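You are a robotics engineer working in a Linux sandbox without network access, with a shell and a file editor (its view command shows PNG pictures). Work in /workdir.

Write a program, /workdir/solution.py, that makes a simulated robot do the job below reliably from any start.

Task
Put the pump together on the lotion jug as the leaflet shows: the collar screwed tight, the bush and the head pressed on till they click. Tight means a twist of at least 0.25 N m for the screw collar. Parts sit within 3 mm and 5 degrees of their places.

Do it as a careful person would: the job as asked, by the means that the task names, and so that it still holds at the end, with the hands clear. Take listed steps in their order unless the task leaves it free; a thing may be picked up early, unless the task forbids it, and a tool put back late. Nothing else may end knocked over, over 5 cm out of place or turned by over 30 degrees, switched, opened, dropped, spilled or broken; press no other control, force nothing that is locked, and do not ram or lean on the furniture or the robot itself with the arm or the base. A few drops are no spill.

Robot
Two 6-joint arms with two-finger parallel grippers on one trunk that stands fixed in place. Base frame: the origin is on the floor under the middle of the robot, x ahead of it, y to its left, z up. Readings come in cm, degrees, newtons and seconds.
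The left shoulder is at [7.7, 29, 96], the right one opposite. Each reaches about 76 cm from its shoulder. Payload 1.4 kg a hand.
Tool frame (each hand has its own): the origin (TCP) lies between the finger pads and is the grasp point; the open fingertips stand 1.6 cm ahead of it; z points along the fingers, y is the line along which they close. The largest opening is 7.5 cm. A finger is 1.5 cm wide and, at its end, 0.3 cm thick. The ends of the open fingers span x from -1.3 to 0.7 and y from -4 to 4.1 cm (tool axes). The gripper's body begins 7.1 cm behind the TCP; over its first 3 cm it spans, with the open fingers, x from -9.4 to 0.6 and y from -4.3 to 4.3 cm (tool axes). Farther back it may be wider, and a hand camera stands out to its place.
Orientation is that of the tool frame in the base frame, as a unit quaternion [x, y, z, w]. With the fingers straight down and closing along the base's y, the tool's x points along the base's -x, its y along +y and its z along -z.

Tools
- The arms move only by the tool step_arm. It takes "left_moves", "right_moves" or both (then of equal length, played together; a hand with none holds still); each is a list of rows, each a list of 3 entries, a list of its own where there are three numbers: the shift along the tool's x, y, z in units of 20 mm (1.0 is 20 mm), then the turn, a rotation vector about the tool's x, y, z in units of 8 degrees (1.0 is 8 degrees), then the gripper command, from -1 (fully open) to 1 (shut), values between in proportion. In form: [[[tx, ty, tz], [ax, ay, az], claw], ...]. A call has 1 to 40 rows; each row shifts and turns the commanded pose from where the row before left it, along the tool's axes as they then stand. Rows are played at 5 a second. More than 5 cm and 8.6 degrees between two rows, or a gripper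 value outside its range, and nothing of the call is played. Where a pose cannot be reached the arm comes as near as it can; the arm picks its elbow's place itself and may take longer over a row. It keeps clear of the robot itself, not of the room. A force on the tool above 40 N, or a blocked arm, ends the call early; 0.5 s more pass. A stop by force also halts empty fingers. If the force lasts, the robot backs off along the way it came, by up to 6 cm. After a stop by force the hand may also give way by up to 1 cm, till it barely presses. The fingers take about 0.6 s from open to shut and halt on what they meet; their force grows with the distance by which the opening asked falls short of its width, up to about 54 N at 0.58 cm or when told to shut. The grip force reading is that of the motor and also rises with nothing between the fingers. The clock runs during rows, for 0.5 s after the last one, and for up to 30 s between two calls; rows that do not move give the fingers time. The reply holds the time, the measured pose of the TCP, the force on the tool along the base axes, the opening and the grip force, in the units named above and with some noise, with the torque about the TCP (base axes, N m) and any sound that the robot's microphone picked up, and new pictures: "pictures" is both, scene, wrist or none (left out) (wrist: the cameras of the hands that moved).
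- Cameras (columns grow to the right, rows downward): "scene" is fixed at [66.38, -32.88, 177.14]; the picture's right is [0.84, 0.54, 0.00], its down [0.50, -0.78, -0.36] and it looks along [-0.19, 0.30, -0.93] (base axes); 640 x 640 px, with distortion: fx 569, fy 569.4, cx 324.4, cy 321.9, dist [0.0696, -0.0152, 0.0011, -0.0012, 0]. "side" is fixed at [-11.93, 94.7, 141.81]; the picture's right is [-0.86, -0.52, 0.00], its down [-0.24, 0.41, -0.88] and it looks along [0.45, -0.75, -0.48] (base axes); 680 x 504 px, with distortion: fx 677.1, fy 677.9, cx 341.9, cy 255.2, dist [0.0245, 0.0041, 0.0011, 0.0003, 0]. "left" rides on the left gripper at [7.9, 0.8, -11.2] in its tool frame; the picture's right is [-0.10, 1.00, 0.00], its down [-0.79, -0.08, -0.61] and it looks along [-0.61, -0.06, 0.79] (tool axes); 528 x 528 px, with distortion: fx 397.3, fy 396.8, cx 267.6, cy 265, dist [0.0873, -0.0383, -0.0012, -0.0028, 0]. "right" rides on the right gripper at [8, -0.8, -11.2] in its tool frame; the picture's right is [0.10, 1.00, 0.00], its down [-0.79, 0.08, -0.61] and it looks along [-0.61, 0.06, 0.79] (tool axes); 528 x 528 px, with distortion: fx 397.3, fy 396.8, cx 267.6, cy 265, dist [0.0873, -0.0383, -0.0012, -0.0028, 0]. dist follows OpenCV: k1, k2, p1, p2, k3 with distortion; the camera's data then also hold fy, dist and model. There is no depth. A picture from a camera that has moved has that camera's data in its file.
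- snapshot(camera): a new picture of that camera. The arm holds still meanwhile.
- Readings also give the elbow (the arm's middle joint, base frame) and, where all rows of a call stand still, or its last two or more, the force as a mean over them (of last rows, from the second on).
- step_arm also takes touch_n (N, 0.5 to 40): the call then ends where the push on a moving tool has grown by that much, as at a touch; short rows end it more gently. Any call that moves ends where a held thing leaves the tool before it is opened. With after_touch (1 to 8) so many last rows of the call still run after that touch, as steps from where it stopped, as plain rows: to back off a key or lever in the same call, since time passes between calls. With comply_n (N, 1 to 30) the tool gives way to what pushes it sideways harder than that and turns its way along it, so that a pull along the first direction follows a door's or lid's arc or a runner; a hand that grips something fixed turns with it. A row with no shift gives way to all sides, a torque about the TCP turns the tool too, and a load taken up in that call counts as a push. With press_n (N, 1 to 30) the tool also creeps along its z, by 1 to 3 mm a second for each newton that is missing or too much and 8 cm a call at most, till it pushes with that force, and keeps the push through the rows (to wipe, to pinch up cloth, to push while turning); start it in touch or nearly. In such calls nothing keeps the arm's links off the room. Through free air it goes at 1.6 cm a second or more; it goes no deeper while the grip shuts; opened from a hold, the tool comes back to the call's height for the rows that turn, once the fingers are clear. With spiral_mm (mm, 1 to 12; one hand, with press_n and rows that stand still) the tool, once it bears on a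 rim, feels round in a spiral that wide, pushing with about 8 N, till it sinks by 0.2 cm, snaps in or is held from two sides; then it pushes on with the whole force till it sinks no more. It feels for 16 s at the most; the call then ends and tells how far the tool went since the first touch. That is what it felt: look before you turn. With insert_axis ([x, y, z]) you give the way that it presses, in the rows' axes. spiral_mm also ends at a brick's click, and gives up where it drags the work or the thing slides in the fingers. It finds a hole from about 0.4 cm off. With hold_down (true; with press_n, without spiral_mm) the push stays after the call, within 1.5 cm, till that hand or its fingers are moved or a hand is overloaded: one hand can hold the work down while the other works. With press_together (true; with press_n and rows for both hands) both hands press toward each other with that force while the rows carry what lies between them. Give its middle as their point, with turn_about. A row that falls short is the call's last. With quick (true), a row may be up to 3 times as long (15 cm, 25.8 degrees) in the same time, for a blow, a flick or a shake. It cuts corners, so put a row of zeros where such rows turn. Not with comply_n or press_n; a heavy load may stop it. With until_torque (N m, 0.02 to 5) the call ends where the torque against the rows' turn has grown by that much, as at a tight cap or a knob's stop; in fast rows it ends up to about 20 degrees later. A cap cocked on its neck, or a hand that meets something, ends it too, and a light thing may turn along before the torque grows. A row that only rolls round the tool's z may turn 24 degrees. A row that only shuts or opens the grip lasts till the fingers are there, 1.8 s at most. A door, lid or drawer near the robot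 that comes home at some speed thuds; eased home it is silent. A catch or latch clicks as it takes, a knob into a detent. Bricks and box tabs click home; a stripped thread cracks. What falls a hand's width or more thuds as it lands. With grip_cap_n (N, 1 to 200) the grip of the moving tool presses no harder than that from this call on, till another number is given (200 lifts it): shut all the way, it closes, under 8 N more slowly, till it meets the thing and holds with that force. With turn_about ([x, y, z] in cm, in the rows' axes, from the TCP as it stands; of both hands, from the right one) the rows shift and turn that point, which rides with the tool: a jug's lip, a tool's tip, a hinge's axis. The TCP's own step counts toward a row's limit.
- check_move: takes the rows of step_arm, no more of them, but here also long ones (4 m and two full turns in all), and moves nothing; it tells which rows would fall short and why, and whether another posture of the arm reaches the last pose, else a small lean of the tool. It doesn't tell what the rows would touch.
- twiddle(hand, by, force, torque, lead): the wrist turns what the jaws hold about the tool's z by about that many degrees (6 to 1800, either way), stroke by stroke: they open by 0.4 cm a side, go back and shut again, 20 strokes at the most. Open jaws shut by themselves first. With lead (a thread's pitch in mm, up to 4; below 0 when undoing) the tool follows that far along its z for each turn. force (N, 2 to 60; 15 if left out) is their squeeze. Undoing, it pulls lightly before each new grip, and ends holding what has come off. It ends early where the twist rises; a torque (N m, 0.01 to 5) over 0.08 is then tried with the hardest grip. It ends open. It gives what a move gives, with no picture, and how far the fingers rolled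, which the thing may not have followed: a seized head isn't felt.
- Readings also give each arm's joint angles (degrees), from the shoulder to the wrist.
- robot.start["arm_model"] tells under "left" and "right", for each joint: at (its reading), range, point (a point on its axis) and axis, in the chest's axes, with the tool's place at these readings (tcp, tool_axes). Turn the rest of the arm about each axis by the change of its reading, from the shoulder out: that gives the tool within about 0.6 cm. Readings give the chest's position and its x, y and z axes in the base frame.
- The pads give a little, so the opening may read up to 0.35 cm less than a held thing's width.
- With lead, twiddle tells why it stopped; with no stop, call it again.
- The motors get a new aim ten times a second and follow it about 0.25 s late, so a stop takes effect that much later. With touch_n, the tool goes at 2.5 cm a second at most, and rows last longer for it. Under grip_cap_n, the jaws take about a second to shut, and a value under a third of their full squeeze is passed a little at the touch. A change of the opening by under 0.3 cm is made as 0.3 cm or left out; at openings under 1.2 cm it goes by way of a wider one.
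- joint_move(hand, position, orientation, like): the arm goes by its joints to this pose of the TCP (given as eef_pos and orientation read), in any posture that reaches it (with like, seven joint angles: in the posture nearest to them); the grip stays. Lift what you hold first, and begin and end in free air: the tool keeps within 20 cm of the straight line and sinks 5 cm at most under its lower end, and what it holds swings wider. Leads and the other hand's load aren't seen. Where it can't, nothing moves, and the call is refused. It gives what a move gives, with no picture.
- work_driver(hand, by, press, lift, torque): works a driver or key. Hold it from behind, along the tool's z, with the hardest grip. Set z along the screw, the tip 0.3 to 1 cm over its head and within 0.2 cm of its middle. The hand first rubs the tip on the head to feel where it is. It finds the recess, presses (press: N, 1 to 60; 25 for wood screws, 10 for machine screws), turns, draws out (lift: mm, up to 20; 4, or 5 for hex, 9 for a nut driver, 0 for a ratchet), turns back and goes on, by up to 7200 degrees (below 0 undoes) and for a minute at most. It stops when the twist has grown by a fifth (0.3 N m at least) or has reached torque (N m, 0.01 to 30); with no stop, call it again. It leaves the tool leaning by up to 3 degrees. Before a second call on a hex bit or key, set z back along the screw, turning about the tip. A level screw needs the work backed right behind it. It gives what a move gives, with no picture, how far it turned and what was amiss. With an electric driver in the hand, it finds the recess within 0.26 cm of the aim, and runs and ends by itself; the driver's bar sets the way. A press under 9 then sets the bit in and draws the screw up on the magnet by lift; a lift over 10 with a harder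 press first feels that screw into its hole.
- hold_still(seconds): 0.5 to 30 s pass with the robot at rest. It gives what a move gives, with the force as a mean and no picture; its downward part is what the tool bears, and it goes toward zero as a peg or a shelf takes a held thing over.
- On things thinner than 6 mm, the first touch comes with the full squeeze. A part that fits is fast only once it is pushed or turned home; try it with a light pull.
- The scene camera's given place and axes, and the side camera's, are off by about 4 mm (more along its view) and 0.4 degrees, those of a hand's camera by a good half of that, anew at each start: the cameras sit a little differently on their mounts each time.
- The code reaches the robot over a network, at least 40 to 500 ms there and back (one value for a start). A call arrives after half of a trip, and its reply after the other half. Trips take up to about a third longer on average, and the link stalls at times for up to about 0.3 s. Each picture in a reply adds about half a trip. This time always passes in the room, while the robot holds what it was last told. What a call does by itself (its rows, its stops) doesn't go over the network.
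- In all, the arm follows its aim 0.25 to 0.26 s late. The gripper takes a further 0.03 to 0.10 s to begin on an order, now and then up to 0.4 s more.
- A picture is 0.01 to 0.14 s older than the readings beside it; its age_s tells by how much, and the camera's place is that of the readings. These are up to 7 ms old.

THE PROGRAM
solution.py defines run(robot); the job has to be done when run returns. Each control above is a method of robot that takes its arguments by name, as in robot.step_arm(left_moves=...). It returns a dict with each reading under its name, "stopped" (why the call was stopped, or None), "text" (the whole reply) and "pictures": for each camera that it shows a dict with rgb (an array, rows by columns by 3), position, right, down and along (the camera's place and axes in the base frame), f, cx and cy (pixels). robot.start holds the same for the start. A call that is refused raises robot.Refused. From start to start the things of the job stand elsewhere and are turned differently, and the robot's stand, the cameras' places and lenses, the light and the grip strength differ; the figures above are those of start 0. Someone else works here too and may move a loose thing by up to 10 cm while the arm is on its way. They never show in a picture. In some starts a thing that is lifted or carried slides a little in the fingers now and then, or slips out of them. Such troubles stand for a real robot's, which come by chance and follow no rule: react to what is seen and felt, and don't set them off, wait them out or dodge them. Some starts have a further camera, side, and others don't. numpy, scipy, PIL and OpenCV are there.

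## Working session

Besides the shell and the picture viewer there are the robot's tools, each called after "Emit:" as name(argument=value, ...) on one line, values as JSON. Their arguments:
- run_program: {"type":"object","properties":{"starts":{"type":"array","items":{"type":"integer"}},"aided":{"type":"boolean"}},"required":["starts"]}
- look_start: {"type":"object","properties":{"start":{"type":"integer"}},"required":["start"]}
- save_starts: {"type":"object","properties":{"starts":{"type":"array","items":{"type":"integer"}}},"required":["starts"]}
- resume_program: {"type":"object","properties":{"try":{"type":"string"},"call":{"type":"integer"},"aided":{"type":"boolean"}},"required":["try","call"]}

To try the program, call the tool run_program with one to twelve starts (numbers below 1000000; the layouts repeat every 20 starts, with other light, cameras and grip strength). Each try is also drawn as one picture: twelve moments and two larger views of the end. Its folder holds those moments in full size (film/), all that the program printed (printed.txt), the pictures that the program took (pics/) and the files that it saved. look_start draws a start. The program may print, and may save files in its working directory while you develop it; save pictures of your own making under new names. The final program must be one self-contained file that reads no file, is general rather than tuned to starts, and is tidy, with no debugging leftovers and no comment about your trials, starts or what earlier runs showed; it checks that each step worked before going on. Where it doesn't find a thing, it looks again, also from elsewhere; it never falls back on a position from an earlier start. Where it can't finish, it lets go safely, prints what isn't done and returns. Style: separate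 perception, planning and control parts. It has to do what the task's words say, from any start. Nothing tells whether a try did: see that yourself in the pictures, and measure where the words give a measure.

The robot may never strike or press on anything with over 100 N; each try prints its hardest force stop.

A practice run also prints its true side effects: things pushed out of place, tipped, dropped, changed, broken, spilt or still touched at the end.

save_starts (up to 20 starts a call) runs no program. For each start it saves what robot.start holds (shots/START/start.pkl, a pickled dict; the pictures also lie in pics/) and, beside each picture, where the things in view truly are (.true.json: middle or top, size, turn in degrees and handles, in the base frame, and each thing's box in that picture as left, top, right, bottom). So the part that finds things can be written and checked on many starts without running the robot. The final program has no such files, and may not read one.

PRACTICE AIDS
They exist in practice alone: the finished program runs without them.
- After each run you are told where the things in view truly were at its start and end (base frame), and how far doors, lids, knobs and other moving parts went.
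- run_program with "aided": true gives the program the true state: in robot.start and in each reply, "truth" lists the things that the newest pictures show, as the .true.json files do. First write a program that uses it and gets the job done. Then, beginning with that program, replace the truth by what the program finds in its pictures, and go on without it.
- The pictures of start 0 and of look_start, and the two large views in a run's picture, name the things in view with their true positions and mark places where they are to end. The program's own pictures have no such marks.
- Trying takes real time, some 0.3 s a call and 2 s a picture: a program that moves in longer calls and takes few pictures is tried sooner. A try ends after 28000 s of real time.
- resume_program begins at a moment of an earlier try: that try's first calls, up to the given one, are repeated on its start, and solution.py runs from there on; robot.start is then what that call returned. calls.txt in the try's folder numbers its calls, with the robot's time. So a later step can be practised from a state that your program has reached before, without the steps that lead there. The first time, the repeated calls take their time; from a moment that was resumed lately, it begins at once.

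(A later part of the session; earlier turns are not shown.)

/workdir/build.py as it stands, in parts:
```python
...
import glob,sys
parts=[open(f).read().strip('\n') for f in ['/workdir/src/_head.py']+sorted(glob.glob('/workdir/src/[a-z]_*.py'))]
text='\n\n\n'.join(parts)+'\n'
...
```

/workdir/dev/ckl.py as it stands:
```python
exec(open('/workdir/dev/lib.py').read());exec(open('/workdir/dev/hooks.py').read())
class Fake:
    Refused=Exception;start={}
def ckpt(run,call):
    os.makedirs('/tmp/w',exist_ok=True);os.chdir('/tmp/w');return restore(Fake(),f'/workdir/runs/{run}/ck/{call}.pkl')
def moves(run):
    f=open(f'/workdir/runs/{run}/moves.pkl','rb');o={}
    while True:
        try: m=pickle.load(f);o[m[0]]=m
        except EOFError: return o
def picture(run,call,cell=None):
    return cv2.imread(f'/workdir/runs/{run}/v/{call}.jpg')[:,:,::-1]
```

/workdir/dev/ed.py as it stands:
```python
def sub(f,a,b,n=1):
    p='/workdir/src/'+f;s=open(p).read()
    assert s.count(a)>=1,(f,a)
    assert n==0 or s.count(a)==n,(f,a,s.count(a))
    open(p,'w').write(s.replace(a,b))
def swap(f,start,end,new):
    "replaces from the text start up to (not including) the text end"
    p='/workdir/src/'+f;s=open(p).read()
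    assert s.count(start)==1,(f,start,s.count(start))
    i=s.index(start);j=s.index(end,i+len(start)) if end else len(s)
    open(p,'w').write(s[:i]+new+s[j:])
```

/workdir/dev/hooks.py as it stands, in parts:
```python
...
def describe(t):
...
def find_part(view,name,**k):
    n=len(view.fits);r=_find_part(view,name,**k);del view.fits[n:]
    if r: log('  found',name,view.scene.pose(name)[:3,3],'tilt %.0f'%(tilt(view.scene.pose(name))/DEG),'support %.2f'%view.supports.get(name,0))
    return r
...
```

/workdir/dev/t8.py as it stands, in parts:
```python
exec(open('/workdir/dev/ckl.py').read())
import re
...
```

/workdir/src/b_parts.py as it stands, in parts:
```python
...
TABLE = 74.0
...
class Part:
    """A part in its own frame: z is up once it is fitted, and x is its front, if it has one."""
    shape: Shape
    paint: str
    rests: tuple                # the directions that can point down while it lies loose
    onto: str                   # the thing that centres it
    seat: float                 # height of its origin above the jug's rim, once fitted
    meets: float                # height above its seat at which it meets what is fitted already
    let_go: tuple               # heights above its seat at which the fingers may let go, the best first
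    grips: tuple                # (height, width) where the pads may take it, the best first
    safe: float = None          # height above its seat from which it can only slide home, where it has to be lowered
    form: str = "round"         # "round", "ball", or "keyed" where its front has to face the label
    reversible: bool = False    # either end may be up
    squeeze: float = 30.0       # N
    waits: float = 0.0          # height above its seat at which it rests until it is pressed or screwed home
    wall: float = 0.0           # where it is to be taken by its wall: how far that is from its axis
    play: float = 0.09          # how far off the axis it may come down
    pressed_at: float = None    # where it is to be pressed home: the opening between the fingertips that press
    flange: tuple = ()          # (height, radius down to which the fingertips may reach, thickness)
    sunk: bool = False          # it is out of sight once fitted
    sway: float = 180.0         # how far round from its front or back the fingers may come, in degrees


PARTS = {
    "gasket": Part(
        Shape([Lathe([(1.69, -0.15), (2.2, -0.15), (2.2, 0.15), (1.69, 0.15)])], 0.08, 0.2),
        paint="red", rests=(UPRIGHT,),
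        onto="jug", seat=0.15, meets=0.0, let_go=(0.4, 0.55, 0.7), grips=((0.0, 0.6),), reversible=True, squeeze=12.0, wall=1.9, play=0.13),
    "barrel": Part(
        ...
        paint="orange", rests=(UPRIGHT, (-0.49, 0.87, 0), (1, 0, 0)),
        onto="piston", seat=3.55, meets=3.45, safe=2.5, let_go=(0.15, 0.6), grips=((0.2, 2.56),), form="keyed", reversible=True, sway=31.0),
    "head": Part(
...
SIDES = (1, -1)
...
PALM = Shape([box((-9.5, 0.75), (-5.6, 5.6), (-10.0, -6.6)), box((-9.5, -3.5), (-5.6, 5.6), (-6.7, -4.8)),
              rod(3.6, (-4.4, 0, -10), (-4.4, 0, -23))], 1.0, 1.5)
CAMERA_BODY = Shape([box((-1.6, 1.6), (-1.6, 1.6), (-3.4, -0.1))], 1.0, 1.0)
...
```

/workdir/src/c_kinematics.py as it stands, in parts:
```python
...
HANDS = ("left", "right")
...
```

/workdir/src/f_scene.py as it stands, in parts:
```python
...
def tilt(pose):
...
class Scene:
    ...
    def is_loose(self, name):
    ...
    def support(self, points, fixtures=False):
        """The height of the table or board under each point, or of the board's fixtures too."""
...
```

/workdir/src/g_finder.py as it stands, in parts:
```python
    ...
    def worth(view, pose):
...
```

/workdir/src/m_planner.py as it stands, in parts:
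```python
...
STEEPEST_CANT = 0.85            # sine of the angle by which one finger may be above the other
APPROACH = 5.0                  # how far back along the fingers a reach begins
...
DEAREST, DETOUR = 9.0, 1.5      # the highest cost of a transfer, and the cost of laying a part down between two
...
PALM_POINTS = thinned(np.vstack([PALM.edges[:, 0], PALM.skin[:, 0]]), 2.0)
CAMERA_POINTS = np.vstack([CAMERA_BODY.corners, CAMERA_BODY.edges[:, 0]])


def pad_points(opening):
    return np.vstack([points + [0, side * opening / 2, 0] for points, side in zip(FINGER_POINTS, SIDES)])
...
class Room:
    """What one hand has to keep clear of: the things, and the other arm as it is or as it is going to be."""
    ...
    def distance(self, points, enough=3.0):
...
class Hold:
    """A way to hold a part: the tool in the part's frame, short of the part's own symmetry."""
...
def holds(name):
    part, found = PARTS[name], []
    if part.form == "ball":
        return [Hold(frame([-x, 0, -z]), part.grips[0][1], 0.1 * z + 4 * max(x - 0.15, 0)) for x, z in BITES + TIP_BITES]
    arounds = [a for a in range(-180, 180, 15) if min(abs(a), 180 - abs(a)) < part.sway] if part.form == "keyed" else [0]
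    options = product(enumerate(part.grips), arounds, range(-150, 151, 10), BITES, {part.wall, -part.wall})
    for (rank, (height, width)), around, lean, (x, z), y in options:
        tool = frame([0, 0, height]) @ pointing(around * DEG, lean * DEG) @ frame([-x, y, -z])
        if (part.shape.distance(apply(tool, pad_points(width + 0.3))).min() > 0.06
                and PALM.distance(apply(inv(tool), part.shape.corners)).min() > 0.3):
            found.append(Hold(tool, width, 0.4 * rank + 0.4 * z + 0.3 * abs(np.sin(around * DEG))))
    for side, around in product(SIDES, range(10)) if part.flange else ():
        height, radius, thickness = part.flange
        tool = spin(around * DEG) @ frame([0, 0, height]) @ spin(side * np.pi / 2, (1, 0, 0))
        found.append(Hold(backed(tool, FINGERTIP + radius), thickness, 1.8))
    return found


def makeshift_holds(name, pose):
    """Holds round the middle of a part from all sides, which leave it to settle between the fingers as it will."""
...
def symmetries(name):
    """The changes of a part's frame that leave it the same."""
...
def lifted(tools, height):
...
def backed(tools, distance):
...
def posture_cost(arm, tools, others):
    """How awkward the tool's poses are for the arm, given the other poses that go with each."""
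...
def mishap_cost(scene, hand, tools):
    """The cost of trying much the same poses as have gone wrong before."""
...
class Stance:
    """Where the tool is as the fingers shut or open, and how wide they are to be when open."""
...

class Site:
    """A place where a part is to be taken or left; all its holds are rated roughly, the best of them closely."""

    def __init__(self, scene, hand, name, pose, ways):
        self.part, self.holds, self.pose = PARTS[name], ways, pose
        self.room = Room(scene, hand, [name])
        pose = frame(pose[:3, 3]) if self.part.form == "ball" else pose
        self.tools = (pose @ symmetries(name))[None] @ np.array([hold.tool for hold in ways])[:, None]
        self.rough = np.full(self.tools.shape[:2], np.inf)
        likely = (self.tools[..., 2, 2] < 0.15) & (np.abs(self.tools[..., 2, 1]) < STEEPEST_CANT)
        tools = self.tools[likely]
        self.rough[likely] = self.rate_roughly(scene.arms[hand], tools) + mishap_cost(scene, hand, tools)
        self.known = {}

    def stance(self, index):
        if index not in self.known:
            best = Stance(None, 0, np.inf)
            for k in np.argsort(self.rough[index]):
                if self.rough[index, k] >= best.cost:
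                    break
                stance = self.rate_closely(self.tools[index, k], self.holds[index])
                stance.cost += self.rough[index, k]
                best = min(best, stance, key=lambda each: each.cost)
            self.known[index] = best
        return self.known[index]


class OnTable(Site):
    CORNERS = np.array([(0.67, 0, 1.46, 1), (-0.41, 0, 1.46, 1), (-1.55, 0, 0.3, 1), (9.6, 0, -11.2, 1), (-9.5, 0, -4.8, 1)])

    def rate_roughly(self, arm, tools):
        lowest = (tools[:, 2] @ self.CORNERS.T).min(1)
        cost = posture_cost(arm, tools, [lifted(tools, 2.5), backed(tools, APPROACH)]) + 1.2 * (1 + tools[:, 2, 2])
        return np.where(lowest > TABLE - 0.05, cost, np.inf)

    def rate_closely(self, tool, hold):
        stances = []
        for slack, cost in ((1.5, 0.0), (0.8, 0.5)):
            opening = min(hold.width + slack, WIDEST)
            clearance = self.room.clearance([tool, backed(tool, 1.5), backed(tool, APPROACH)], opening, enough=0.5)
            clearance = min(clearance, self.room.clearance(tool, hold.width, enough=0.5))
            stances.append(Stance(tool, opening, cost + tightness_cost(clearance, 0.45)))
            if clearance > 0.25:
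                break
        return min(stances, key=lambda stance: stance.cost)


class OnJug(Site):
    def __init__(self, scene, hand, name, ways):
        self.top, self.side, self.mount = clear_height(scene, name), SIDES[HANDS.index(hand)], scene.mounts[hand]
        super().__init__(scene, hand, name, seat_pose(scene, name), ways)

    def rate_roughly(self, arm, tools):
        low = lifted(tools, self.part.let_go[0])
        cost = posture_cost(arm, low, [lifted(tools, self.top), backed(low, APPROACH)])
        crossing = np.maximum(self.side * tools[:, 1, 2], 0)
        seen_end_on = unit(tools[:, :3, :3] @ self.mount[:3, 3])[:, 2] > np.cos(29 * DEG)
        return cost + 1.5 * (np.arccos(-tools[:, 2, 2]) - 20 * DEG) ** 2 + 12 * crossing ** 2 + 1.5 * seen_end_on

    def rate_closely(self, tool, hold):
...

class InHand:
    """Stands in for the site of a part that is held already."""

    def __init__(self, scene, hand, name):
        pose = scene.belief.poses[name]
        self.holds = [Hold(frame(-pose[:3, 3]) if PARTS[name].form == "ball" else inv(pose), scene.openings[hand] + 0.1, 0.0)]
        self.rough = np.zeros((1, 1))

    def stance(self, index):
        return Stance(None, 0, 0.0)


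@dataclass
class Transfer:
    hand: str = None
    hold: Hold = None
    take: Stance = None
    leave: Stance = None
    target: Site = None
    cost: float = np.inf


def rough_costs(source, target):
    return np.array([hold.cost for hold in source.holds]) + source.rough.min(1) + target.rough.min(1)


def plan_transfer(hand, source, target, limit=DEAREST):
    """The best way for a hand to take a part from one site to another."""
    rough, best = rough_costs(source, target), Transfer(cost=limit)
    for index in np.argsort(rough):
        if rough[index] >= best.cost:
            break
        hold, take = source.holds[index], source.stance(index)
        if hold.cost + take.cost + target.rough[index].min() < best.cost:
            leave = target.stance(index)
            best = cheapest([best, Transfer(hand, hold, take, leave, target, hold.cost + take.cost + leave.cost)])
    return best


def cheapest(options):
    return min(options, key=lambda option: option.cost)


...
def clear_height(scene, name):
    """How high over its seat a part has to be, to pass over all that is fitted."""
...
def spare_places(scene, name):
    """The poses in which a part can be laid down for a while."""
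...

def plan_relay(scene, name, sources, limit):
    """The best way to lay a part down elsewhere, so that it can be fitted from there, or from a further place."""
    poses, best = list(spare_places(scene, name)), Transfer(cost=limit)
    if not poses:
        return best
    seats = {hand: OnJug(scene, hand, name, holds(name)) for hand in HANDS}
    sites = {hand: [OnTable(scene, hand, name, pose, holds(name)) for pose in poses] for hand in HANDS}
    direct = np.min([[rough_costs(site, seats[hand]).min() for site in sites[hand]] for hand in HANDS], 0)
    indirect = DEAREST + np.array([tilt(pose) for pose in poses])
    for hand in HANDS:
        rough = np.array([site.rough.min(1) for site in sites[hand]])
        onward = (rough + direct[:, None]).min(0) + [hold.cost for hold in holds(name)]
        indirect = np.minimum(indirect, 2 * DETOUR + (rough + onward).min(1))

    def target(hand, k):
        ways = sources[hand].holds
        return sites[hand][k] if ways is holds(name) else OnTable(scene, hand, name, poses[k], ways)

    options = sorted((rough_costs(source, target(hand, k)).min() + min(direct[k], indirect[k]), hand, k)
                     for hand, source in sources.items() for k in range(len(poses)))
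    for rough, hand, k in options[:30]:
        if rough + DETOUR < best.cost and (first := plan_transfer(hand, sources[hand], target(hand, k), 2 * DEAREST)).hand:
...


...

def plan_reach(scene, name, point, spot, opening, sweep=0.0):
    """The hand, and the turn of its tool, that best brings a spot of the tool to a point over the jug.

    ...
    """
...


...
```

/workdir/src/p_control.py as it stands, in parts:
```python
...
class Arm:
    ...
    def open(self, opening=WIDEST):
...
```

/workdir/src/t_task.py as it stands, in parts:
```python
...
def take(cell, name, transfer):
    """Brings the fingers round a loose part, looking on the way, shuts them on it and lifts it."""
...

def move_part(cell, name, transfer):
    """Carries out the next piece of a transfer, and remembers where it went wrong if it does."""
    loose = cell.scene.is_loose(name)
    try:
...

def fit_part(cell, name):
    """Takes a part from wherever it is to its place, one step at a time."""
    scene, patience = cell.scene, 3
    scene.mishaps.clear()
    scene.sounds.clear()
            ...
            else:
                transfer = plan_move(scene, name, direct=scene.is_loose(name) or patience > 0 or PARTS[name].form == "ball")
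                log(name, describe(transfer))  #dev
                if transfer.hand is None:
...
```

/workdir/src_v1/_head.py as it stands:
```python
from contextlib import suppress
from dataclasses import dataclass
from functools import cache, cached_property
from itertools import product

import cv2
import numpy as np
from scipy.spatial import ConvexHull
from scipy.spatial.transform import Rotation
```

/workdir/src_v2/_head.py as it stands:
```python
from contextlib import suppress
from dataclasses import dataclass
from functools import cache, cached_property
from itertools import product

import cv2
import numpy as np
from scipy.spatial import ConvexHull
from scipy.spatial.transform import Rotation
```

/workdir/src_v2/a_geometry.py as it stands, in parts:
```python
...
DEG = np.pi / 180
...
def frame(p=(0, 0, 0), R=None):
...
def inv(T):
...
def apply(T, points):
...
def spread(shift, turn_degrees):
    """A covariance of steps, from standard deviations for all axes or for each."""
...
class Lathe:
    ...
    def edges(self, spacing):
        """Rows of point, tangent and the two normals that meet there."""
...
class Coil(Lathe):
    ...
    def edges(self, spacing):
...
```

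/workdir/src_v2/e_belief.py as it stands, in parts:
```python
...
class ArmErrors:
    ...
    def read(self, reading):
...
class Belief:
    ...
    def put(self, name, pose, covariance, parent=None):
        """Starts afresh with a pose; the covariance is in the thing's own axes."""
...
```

```bash
cd /workdir; rm -rf src_v3; cp -r src src_v3; cat > /tmp/e1.py <<'EOF'
exec(open('/workdir/dev/ed.py').read())
F='m_planner.py'
swap(F,'class Site:','    def rate_closely(self, tool, hold):\n        stances = []\n        for slack','''class Site:
    """A place where a hand is to take or leave a part. Each hold has a rough cost there, until it is rated closely."""

    def __init__(self, scene, hand, name, pose, ways):
        self.scene, self.hand, self.name, self.holds, self.pose = scene, hand, name, ways, pose
        pose = frame(pose[:3, 3]) if PARTS[name].form == "ball" else pose
        self.tools = (pose @ symmetries(name))[None] @ np.array([hold.tool for hold in ways])[:, None]
        self.rough = np.full(self.tools.shape[:2], np.inf)
        likely = (self.tools[..., 2, 2] < 0.15) & (np.abs(self.tools[..., 2, 1]) < STEEPEST_CANT) & self.off_floor()
        tools = self.tools[likely]
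        self.rough[likely] = self.rate_roughly(scene.arms[hand], tools) + mishap_cost(scene, hand, tools)
        self.costs, self.stances = self.rough.min(1), {}

    @cached_property
    def room(self):
        return Room(self.scene, self.hand, [self.name])

    def off_floor(self):
        """Which of the poses keep the hand from digging into what is under the part."""
        rows, widths = self.tools[..., 2, :], np.array([[hold.width] for hold in self.holds])
        depth = [np.min(rows @ np.c_[corners, np.ones(len(corners))].T, -1) for corners in (PAD_CORNERS, BODY_CORNERS)]
        fingers = depth[0] - np.abs(rows[..., 1]) * (widths / 2 + 0.4)
        return (fingers > self.scene.support(self.pose[:3, 3]) - 0.3) & (depth[1] > TABLE)

    def rate(self, index):
        """Finds the best stance for a hold."""
        best = Stance(None, 0, np.inf)
        for k in np.argsort(self.rough[index]):
            if self.rough[index, k] >= best.cost:
                break
            stance = self.rate_closely(self.tools[index, k], self.holds[index])
            stance.cost += self.rough[index, k]
            best = min(best, stance, key=lambda each: each.cost)
        self.stances[index], self.costs[index] = best, best.cost


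class OnTable(Site):
    def rate_roughly(self, arm, tools):
        return posture_cost(arm, tools, [lifted(tools, 2.5), backed(tools, APPROACH)]) + 1.2 * (1 + tools[:, 2, 2])

''')
sub(F,'''CAMERA_POINTS = np.vstack([CAMERA_BODY.corners, CAMERA_BODY.edges[:, 0]])
''','''CAMERA_POINTS = np.vstack([CAMERA_BODY.corners, CAMERA_BODY.edges[:, 0]])
PAD_CORNERS = np.array([(0.67, 0, 1.46), (-0.41, 0, 1.46), (-1.55, 0, 0.3), (-6.8, 0, -6.1)])
BODY_CORNERS = np.array([(x, y * side, z) for x, y, z in ((9.6, 0.8, -11.2), (-9.5, 5.6, -4.8)) for side in SIDES])
''')
sub(F,'''        self.top, self.side, self.mount = clear_height(scene, name), SIDES[HANDS.index(hand)], scene.mounts[hand]
        super()''','''        self.top, self.let_go = clear_height(scene, name), PARTS[name].let_go
        self.side, self.mount = SIDES[HANDS.index(hand)], scene.mounts[hand]
        super()''')
sub(F,'self.part.let_go','self.let_go',2)
swap(F,'class InHand:','def cheapest(options):','''class InHand:
    """Stands in for the site of a part that is held already."""

    def __init__(self, scene, hand, name):
        pose = scene.belief.poses[name]
        self.holds = [Hold(frame(-pose[:3, 3]) if PARTS[name].form == "ball" else inv(pose), scene.openings[hand] + 0.1, 0.0)]
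        self.costs, self.stances = np.zeros(1), {0: Stance(None, 0, 0.0)}


@dataclass
class Transfer:
    """A hand's way with a part from one site to the next. The cost is that of all the way to the jug."""
    hand: str = None
    hold: Hold = None
    take: Stance = None
    leave: Stance = None
    target: Site = None
    cost: float = np.inf


def likely_chain(legs):
    """The cost of the chain of transfers that seems cheapest, and for each leg its hand, hold, start and end."""
    onward = [(0.0, [])]
    for leg in reversed(legs):
        options = []
        for hand, (starts, ends) in leg.items():
            leaving = np.array([end.costs + cost for end, (cost, _) in zip(ends, onward)])
            costs = np.array([start.costs for start in starts]) + leaving.min(0) + [hold.cost for hold in starts[0].holds]
            ways = costs.argmin(1)
            options.append([(costs[k, way], [(hand, way, starts[k], ends[end]), *onward[end][1]])
                            for k, (way, end) in enumerate(zip(ways, leaving[:, ways].argmin(0)))])
        onward = [min(each, key=lambda option: option[0]) for each in zip(*options)]
    return onward[0]


def plan_chain(legs, detour, limit):
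    """The first transfer of the cheapest chain, if that costs less than the limit.

    Each leg gives, for each hand that may do it, the sites where it may start and those where it may end.
    """
    while True:
        cost, chain = likely_chain(legs)
        cost += detour * (len(legs) - 1)
        if cost >= limit:
            return Transfer()
        unrated = [(site, way) for _, way, *sites in chain for site in sites if way not in site.stances]
        if not unrated:
            hand, way, start, end = chain[0]
            return Transfer(hand, start.holds[way], start.stances[way], end.stances[way], end, cost)
        for site, way in unrated:
            site.rate(way)


''')
swap(F,'def plan_relay(','def plan_reach(','''class Logistics:
    """The ways of a part to the jug: straight there, or by way of one or two places on the table."""

    def __init__(self, scene, name, detour):
        self.scene, self.name, self.detour = scene, name, detour

    def sources(self, ways):
        scene, name = self.scene, self.name
        if holder := scene.belief.parents[name]:
            return {holder: InHand(scene, holder, name)}
        return {hand: OnTable(scene, hand, name, scene.pose(name), ways) for hand in HANDS}

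    @cached_property
    def places(self):
        return list(spare_places(self.scene, self.name))

    def stops(self, hand, ways):
        return [OnTable(self.scene, hand, self.name, pose, ways) for pose in self.places]

    @cached_property
    def proper_stops(self):
        return {hand: self.stops(hand, holds(self.name)) for hand in HANDS}

    def direct(self, sources):
        leg = {hand: ([source], [OnJug(self.scene, hand, self.name, source.holds)]) for hand, source in sources.items()}
        return plan_chain([leg], self.detour, DEAREST)

    def relay(self, sources, best):
        """A way by the table if there is one that is cheaper than the best so far, else that."""
        if not self.places:
            return best
        stops, ways = self.proper_stops, holds(self.name)
        first = {hand: ([source], stops[hand] if source.holds is ways else self.stops(hand, source.holds))
                 for hand, source in sources.items()}
        between = {hand: (stops[hand], stops[hand]) for hand in HANDS}
        last = {hand: (stops[hand], [OnJug(self.scene, hand, self.name, ways)]) for hand in HANDS}
        for legs in ([first, last], [first, between, last]):
            best = cheapest([best, plan_chain(legs, self.detour, min(best.cost, len(legs) * (DEAREST + self.detour)))])
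        return best


def plan_move(scene, name, direct=True, relays=0):
    """The next transfer of a part: onto the jug if that is easy enough, else to a better place on the table.

    The more relays there have been, the less is a further one worth.
    """
    ways = Logistics(scene, name, DETOUR * (1 + relays))
    sources = ways.sources(holds(name))
    best = ways.direct(sources) if direct else Transfer()
    if best.cost > 5.0:
        best = ways.relay(sources, best)
    if scene.is_loose(name) and (best.hand is None or best.take.cost > DEAREST):
        best = ways.relay(ways.sources(makeshift_holds(name, scene.pose(name))), best)
    return best


''')
sub('_head.py','from functools import cache','from functools import cache, cached_property')
sub('b_parts.py','sway=31.0','sway=46.0')
EOF
python /tmp/e1.py; cat src/_head.py
cat > dev/t9.py <<'EOF'
exec(open('/workdir/dev/ckl.py').read())
def chain(run,call,name):
    cell=ckpt(run,call);sc=cell.scene
    print(run,call,name,sc.pose(name)[:3,3].round(1),'tilt %.0f'%(tilt(sc.pose(name))/DEG),sc.belief.parents[name])
    for k in range(4):
        t0=time.time();t=plan_move(sc,name,relays=k);print('  ',describe(t),'take %.1f leave %.1f'%(t.take.cost,t.leave.cost) if t.hand else '',t.hand and (t.target.pose[:3,3].round(),round(tilt(t.target.pose)/DEG)),t.hand and t.hold.makeshift,'%.0fs'%(time.time()-t0),flush=True)
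        if not isinstance(t.target,OnTable): break
        sc.belief.put(name,t.target.pose,spread(.1,1))
for a in sys.argv[1:]:
    r,c,n=a.split(':');chain(r,int(c),n)
EOF
OMP_NUM_THREADS=1 timeout 550 python dev/t9.py 028_start8:613:head
```

```text
from contextlib import suppress
from dataclasses import dataclass
from functools import cache, cached_property, cached_property
from itertools import product

import cv2
import numpy as np
from scipy.spatial import ConvexHull
from scipy.spatial.transform import Rotation
028_start8 613 head [ 47.  -29.5  76.6] tilt 71 None
   OnTable r 8.6 -24/15>-101/15 h0.0 w3.8 take 0.7 leave 1.0 (array([ 46., -27.,  76.]), 70) False 3s
   OnTable r 6.2 79/50>-83/20 h0.0 w3.8 take 1.7 leave 0.4 (array([ 50., -29.,  76.]), 0) False 1s
   OnJug r 0.5 7/30>27/30 h0.0 w3.8 take 0.2 leave 0.2 (array([52., -4., 93.]), 0) False 0s
```

```bash
cd /workdir; cat > /tmp/e2.py <<'EOF'
exec(open('/workdir/dev/ed.py').read())
sub('_head.py','cached_property, cached_property','cached_property')
F='t_task.py'
sub(F,'''    scene, patience = cell.scene, 3
''','''    scene, patience, relays = cell.scene, 3, 0
''')
sub(F,'''                transfer = plan_move(scene, name, direct=scene.is_loose(name) or patience > 0 or PARTS[name].form == "ball")
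''','''                transfer = plan_move(scene, name, scene.is_loose(name) or patience > 0 or PARTS[name].form == "ball", relays)
''')
sub(F,'''                move_part(cell, name, transfer)
''','''                move_part(cell, name, transfer)
                relays += scene.is_loose(name)
''')
EOF
python /tmp/e2.py; ls runs; grep -n "clip On" runs/025_start11/log.txt runs/027_start11/log.txt | head -30; ls runs/027_start11/ck; (OMP_NUM_THREADS=1 timeout 500 python dev/t6.py 0,1,2,3,4,5,6,7,8,9 > /tmp/a.txt 2>&1 &  OMP_NUM_THREADS=1 timeout 500 python dev/t6.py 10,11,12,13,14,15,16,17,18,19 > /tmp/b.txt 2>&1; wait); cat /tmp/a.txt /tmp/b.txt
```

```text
002_start0
003_start10
004_start0
005_start0
006_start16
006_start2
006_start5
006_start8
007_start0
007_start2
008_start0
009_start6
010_start0
011_start0
012_start0
013_start6
014_start6
015_start6
016_start6
017_start6
019_start201
019_start202
019_start203
019_start205
019_start208
019_start210
019_start211
019_start212
019_start215
019_start216
019_start217
019_start218
020_start0
020_start1
020_start4
020_start6
021_start1
022_start6
023_start0
024_start1
024_start11
024_start16
024_start19
024_start2
024_start3
024_start5
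024_start8
025_start0
026_start19
027_start11
028_start8
029_start5
runs/027_start11/log.txt:1:[543] clip OnTable r 14.0 30/50>-58/11 h0.0 w3.4
runs/027_start11/log.txt:9:[555] clip OnTable r 10.9 ->-60/27 h0.0 w1.1
runs/027_start11/log.txt:14:[563] clip OnTable r 10.9 30/nan>31/1 h0.0 w2.0
runs/027_start11/log.txt:22:[574] clip OnTable r 8.8 ->30/0 h0.0 w2.0
runs/027_start11/log.txt:27:[581] clip OnTable r 10.9 30/nan>30/1 h0.0 w2.0
runs/027_start11/log.txt:35:[592] clip OnTable r 8.8 ->30/0 h0.0 w2.0
runs/027_start11/log.txt:40:[600] clip OnTable r 10.9 30/nan>29/1 h0.0 w2.0
runs/027_start11/log.txt:48:[610] clip OnTable r 8.8 ->30/0 h0.0 w2.0
runs/027_start11/log.txt:53:[617] clip OnTable r 10.9 30/0>30/1 h0.0 w2.0
runs/027_start11/log.txt:61:[627] clip OnTable r 8.8 ->30/1 h0.0 w2.0
runs/027_start11/log.txt:66:[634] clip OnTable r 10.9 30/0>30/1 h0.0 w2.0
runs/027_start11/log.txt:74:[643] clip OnTable r 8.8 ->30/0 h0.0 w2.0
runs/027_start11/log.txt:79:[651] clip OnTable r 10.9 30/0>30/1 h0.0 w2.0
runs/027_start11/log.txt:87:[660] clip OnTable r 8.9 ->30/4 h0.0 w2.0
runs/027_start11/log.txt:92:[668] clip OnTable r 10.9 30/0>30/0 h0.0 w2.0
runs/027_start11/log.txt:100:[679] clip OnTable r 8.8 ->29/0 h0.0 w2.0
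runs/027_start11/log.txt:105:[687] clip OnTable r 10.9 30/0>30/1 h0.0 w2.0
runs/027_start11/log.txt:113:[698] clip OnTable r 8.8 ->30/0 h0.0 w2.0
runs/027_start11/log.txt:118:[705] clip OnTable r 24.2 -61/32>-61/31 h0.0 w2.6
runs/027_start11/log.txt:126:[715] clip OnJug r 7.9 ->-32/90 h0.1 w2.6
543.pkl
555.pkl
563.pkl
574.pkl
581.pkl
592.pkl
600.pkl
610.pkl
617.pkl
627.pkl
634.pkl
643.pkl
651.pkl
660.pkl
668.pkl
679.pkl
687.pkl
698.pkl
705.pkl
715.pkl
742.pkl
754.pkl
762.pkl
772.pkl
794.pkl
0 barrel RELAY OnTable l 4.8 4/26>24/26 h0.0 w3.2 to [40. 42.] tilt 84 then OnJug l 2.7 24/4>-40/80 h3.4 w3.2 (3s) | press r20 | screw r15 | clip RELAY OnTable r 4.0 -26/30>-55/30 h0.0 w2.6 to [ 38. -23.] tilt 0 then OnJug r 1.1 80/30>0/30 h0.1 w2.6 (1s)
1 press r25 | screw r20 | head RELAY OnTable r 2.4 -21/0>79/0 h0.0 w3.8 to [ 43. -24.] tilt 0 then OnJug r 0.7 -41/30>43/30 h0.0 w3.8 (1s)
2 barrel OnJug l 4.0 -59/16>-90/80 h3.4 w3.2 (1s) | bush RELAY OnTable r 3.5 88/20>-21/41 h0.0 w3.2 to [ 38. -20.] tilt 69 then OnJug r 0.8 -21/19>50/50 h0.7 w3.2 (2s) | press l10 | screw l10
3 barrel RELAY OnTable l 6.7 -7/41>-30/6 h0.0 w0.3 to [44. 28.] tilt 84 then OnJug l 2.9 60/4>-41/80 h3.4 w3.2 (4s) | press r20 | screw r20
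4 press l20 | screw l15 | head RELAY OnTable r 2.6 102/10>-38/10 h0.0 w3.8 to [ 43. -24.] tilt 0 then OnJug r 0.4 22/30>31/30 h0.0 w3.8 (1s)
5 barrel RELAY OnTable l 7.6 -104/26>18/25 h0.0 w0.3 to [61. 15.] tilt 84 then OnJug l 3.2 -73/17>80/70 h3.4 w3.2 (2s) | press l10 | screw l10 | clip RELAY OnTable r 2.9 5/0>100/0 h0.0 w2.6 to [ 40. -17.] tilt 0 then OnJug l 0.8 -80/30>0/30 h0.1 w2.6 (1s)
6 press r15 | screw r10
7 press r15 | screw r10
8 barrel RELAY OnTable l 12.8 64/47>12/26 h0.0 w1.0 to [46. 11.] tilt 84 then OnJug l 3.1 11/11>-40/80 h3.4 w3.2 (2s) | press r25 | screw r30 | head RELAY OnTable r 3.4 -21/40>49/40 h0.0 w3.8 to [ 49. -29.] tilt 0 then OnJug r 0.8 -56/30>30/30 h0.0 w3.8 (1s)
9 barrel RELAY OnTable l 5.4 7/16>-12/16 h0.0 w3.2 to [40. 11.] tilt 84 then OnJug l 2.8 -12/4>-31/80 h3.4 w3.2 (3s) | press r20 | screw r15
10 barrel OnJug l 4.5 -30/0>-100/90 h3.4 w3.2 (0s) | press r10 | screw r10
11 barrel OnJug l 5.6 -53/43>89/40 h4.0 w3.2 (1s) | spring RELAY OnTable l 4.0 16/10>85/10 h0.0 w2.5 to [52. 28.] tilt 90 then OnJug l 1.6 -95/30>-31/60 h4.8 w2.5 (2s) | press r30 | screw r30 | clip RELAY OnTable r 6.0 38/40>-5/40 h0.0 w2.6 to [ 44. -23.] tilt 0 then OnJug r 1.1 40/40>-1/40 h0.1 w2.6 (1s) | head RELAY OnTable r 2.5 64/0>-22/0 h0.0 w3.8 to [ 49. -24.] tilt 0 then OnJug r 0.6 23/40>-1/40 h0.0 w3.8 (1s)
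12 barrel OnJug l 3.6 -26/6>-10/90 h4.0 w3.2 (0s) | spring OnJug l 4.3 -18/50>80/40 h4.8 w2.5 (0s) | press r15 | screw r10 | clip RELAY OnTable r 3.1 -10/10>80/10 h0.0 w2.6 to [ 38. -26.] tilt 0 then OnJug r 1.0 -55/20>45/20 h0.1 w2.6 (1s)
13 barrel OnJug l 3.9 34/11>-70/80 h3.4 w3.2 (0s) | press l10 | screw l10 | head OnJug r 3.6 -46/30>165/30 h0.0 w3.8 (0s)
14 barrel OnJug l 5.9 38/20>-90/90 h3.4 w3.2 (1s) | press r15 | screw r10
15 barrel RELAY OnTable l 5.7 32/38>-36/46 h0.0 w3.2 to [51. 45.] tilt 84 then OnJug l 3.1 -35/11>-40/80 h3.4 w3.2 (2s) | press r15 | screw r10 | head RELAY OnTable r 2.8 -27/30>-49/30 h0.0 w3.8 to [ 47. -24.] tilt 0 then OnJug r 0.5 86/20>0/20 h0.0 w3.8 (1s)
16 barrel RELAY OnTable l 5.1 32/19>24/26 h0.0 w3.2 to [38. 45.] tilt 84 then OnJug l 3.0 24/4>-70/80 h3.4 w3.2 (2s) | piston RELAY OnTable l 4.3 -5/26>47/26 h0.0 w1.8 to [42. 25.] tilt 94 then OnJug l 1.9 47/24>-40/70 h0.2 w1.8 (1s) | press r15 | screw r10
17 press l15 | screw l10
18 barrel RELAY OnTable l 5.2 37/5>-84/6 h0.0 w3.2 to [42. 33.] tilt 84 then OnJug l 3.0 96/4>-40/80 h3.4 w3.2 (2s) | press r20 | screw r15 | clip RELAY OnTable r 4.1 -9/40>30/40 h0.0 w2.6 to [ 43. -32.] tilt 0 then OnJug r 1.3 -75/30>45/30 h0.1 w2.6 (1s)
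19 barrel RELAY OnTable l 6.6 -43/32>54/6 h0.0 w0.3 to [44. 36.] tilt 84 then OnJug l 2.8 -36/4>-40/80 h3.4 w3.2 (4s) | steel ball OnJug l 4.8 60/27>-40/50 h7.9 w1.4 (2s) | press r20 | screw r15grep: runs/025_start11/log.txt: No such file or directory
```

```bash
cd /workdir; cat > /tmp/e3.py <<'EOF'
exec(open('/workdir/dev/ed.py').read())
F='m_planner.py'
sub('b_parts.py','sway=46.0','sway=30.0')
sub('b_parts.py','# how far round from its front or back the fingers may come, in degrees','# how far round from its front or back the fingers are safe to come, in degrees')
sub(F,'''    arounds = [a for a in range(-180, 180, 15) if min(abs(a), 180 - abs(a)) < part.sway] if part.form == "keyed" else [0]
''','''    arounds = range(-180, 180, 15) if part.form == "keyed" else [0]
''')
sub(F,'''        if (part.shape.distance(apply(tool, pad_points(width + 0.3))).min() > 0.06
                and PALM.distance(apply(inv(tool), part.shape.corners)).min() > 0.3):
            found.append(Hold(tool, width, 0.4 * rank + 0.4 * z + 0.3 * abs(np.sin(around * DEG))))
''','''        risk = max(min(abs(around), 180 - abs(around)) - part.sway, 0) / 15
        if (risk <= 1 and part.shape.distance(apply(tool, pad_points(width + 0.3))).min() > 0.06
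                and PALM.distance(apply(inv(tool), part.shape.corners)).min() > 0.3):
            found.append(Hold(tool, width, 0.4 * rank + 0.4 * z + 0.3 * abs(np.sin(around * DEG)) + 1.2 * risk))
''')
EOF
python /tmp/e3.py; OMP_NUM_THREADS=1 timeout 550 python dev/t9.py 027_start11:543:clip 027_start11:563:clip 027_start11:555:clip 2>&1 | grep -v -i warn; python build.py dev
```

```text
027_start11 543 clip [ 67.2 -35.7  75.5] tilt 30 None
   OnTable r 11.8 30/50>-78/11 h0.0 w3.4 take 1.9 leave 0.7 (array([ 45., -24.,  76.]), 90) True 2s
   OnJug r 5.0 99/25>41/70 h0.1 w2.6 take 2.0 leave 1.2 (array([53., -3., 90.]), 0) False 0s
027_start11 563 clip [ 44.5 -24.3  76.2] tilt 90 None
   OnJug r 5.0 119/26>41/70 h0.1 w2.6 take 2.0 leave 1.2 (array([53., -3., 90.]), 0) False 1s
027_start11 555 clip [ 67.6 -35.6  78.8] tilt 28 right
   OnTable r 8.7 ->-80/27 h0.0 w1.1 take 0.0 leave 2.2 (array([ 45., -24.,  76.]), 90) False 1s
   OnJug r 5.0 99/25>41/70 h0.1 w2.6 take 2.0 leave 1.2 (array([53., -3., 90.]), 0) False 0s
2802 lines
```

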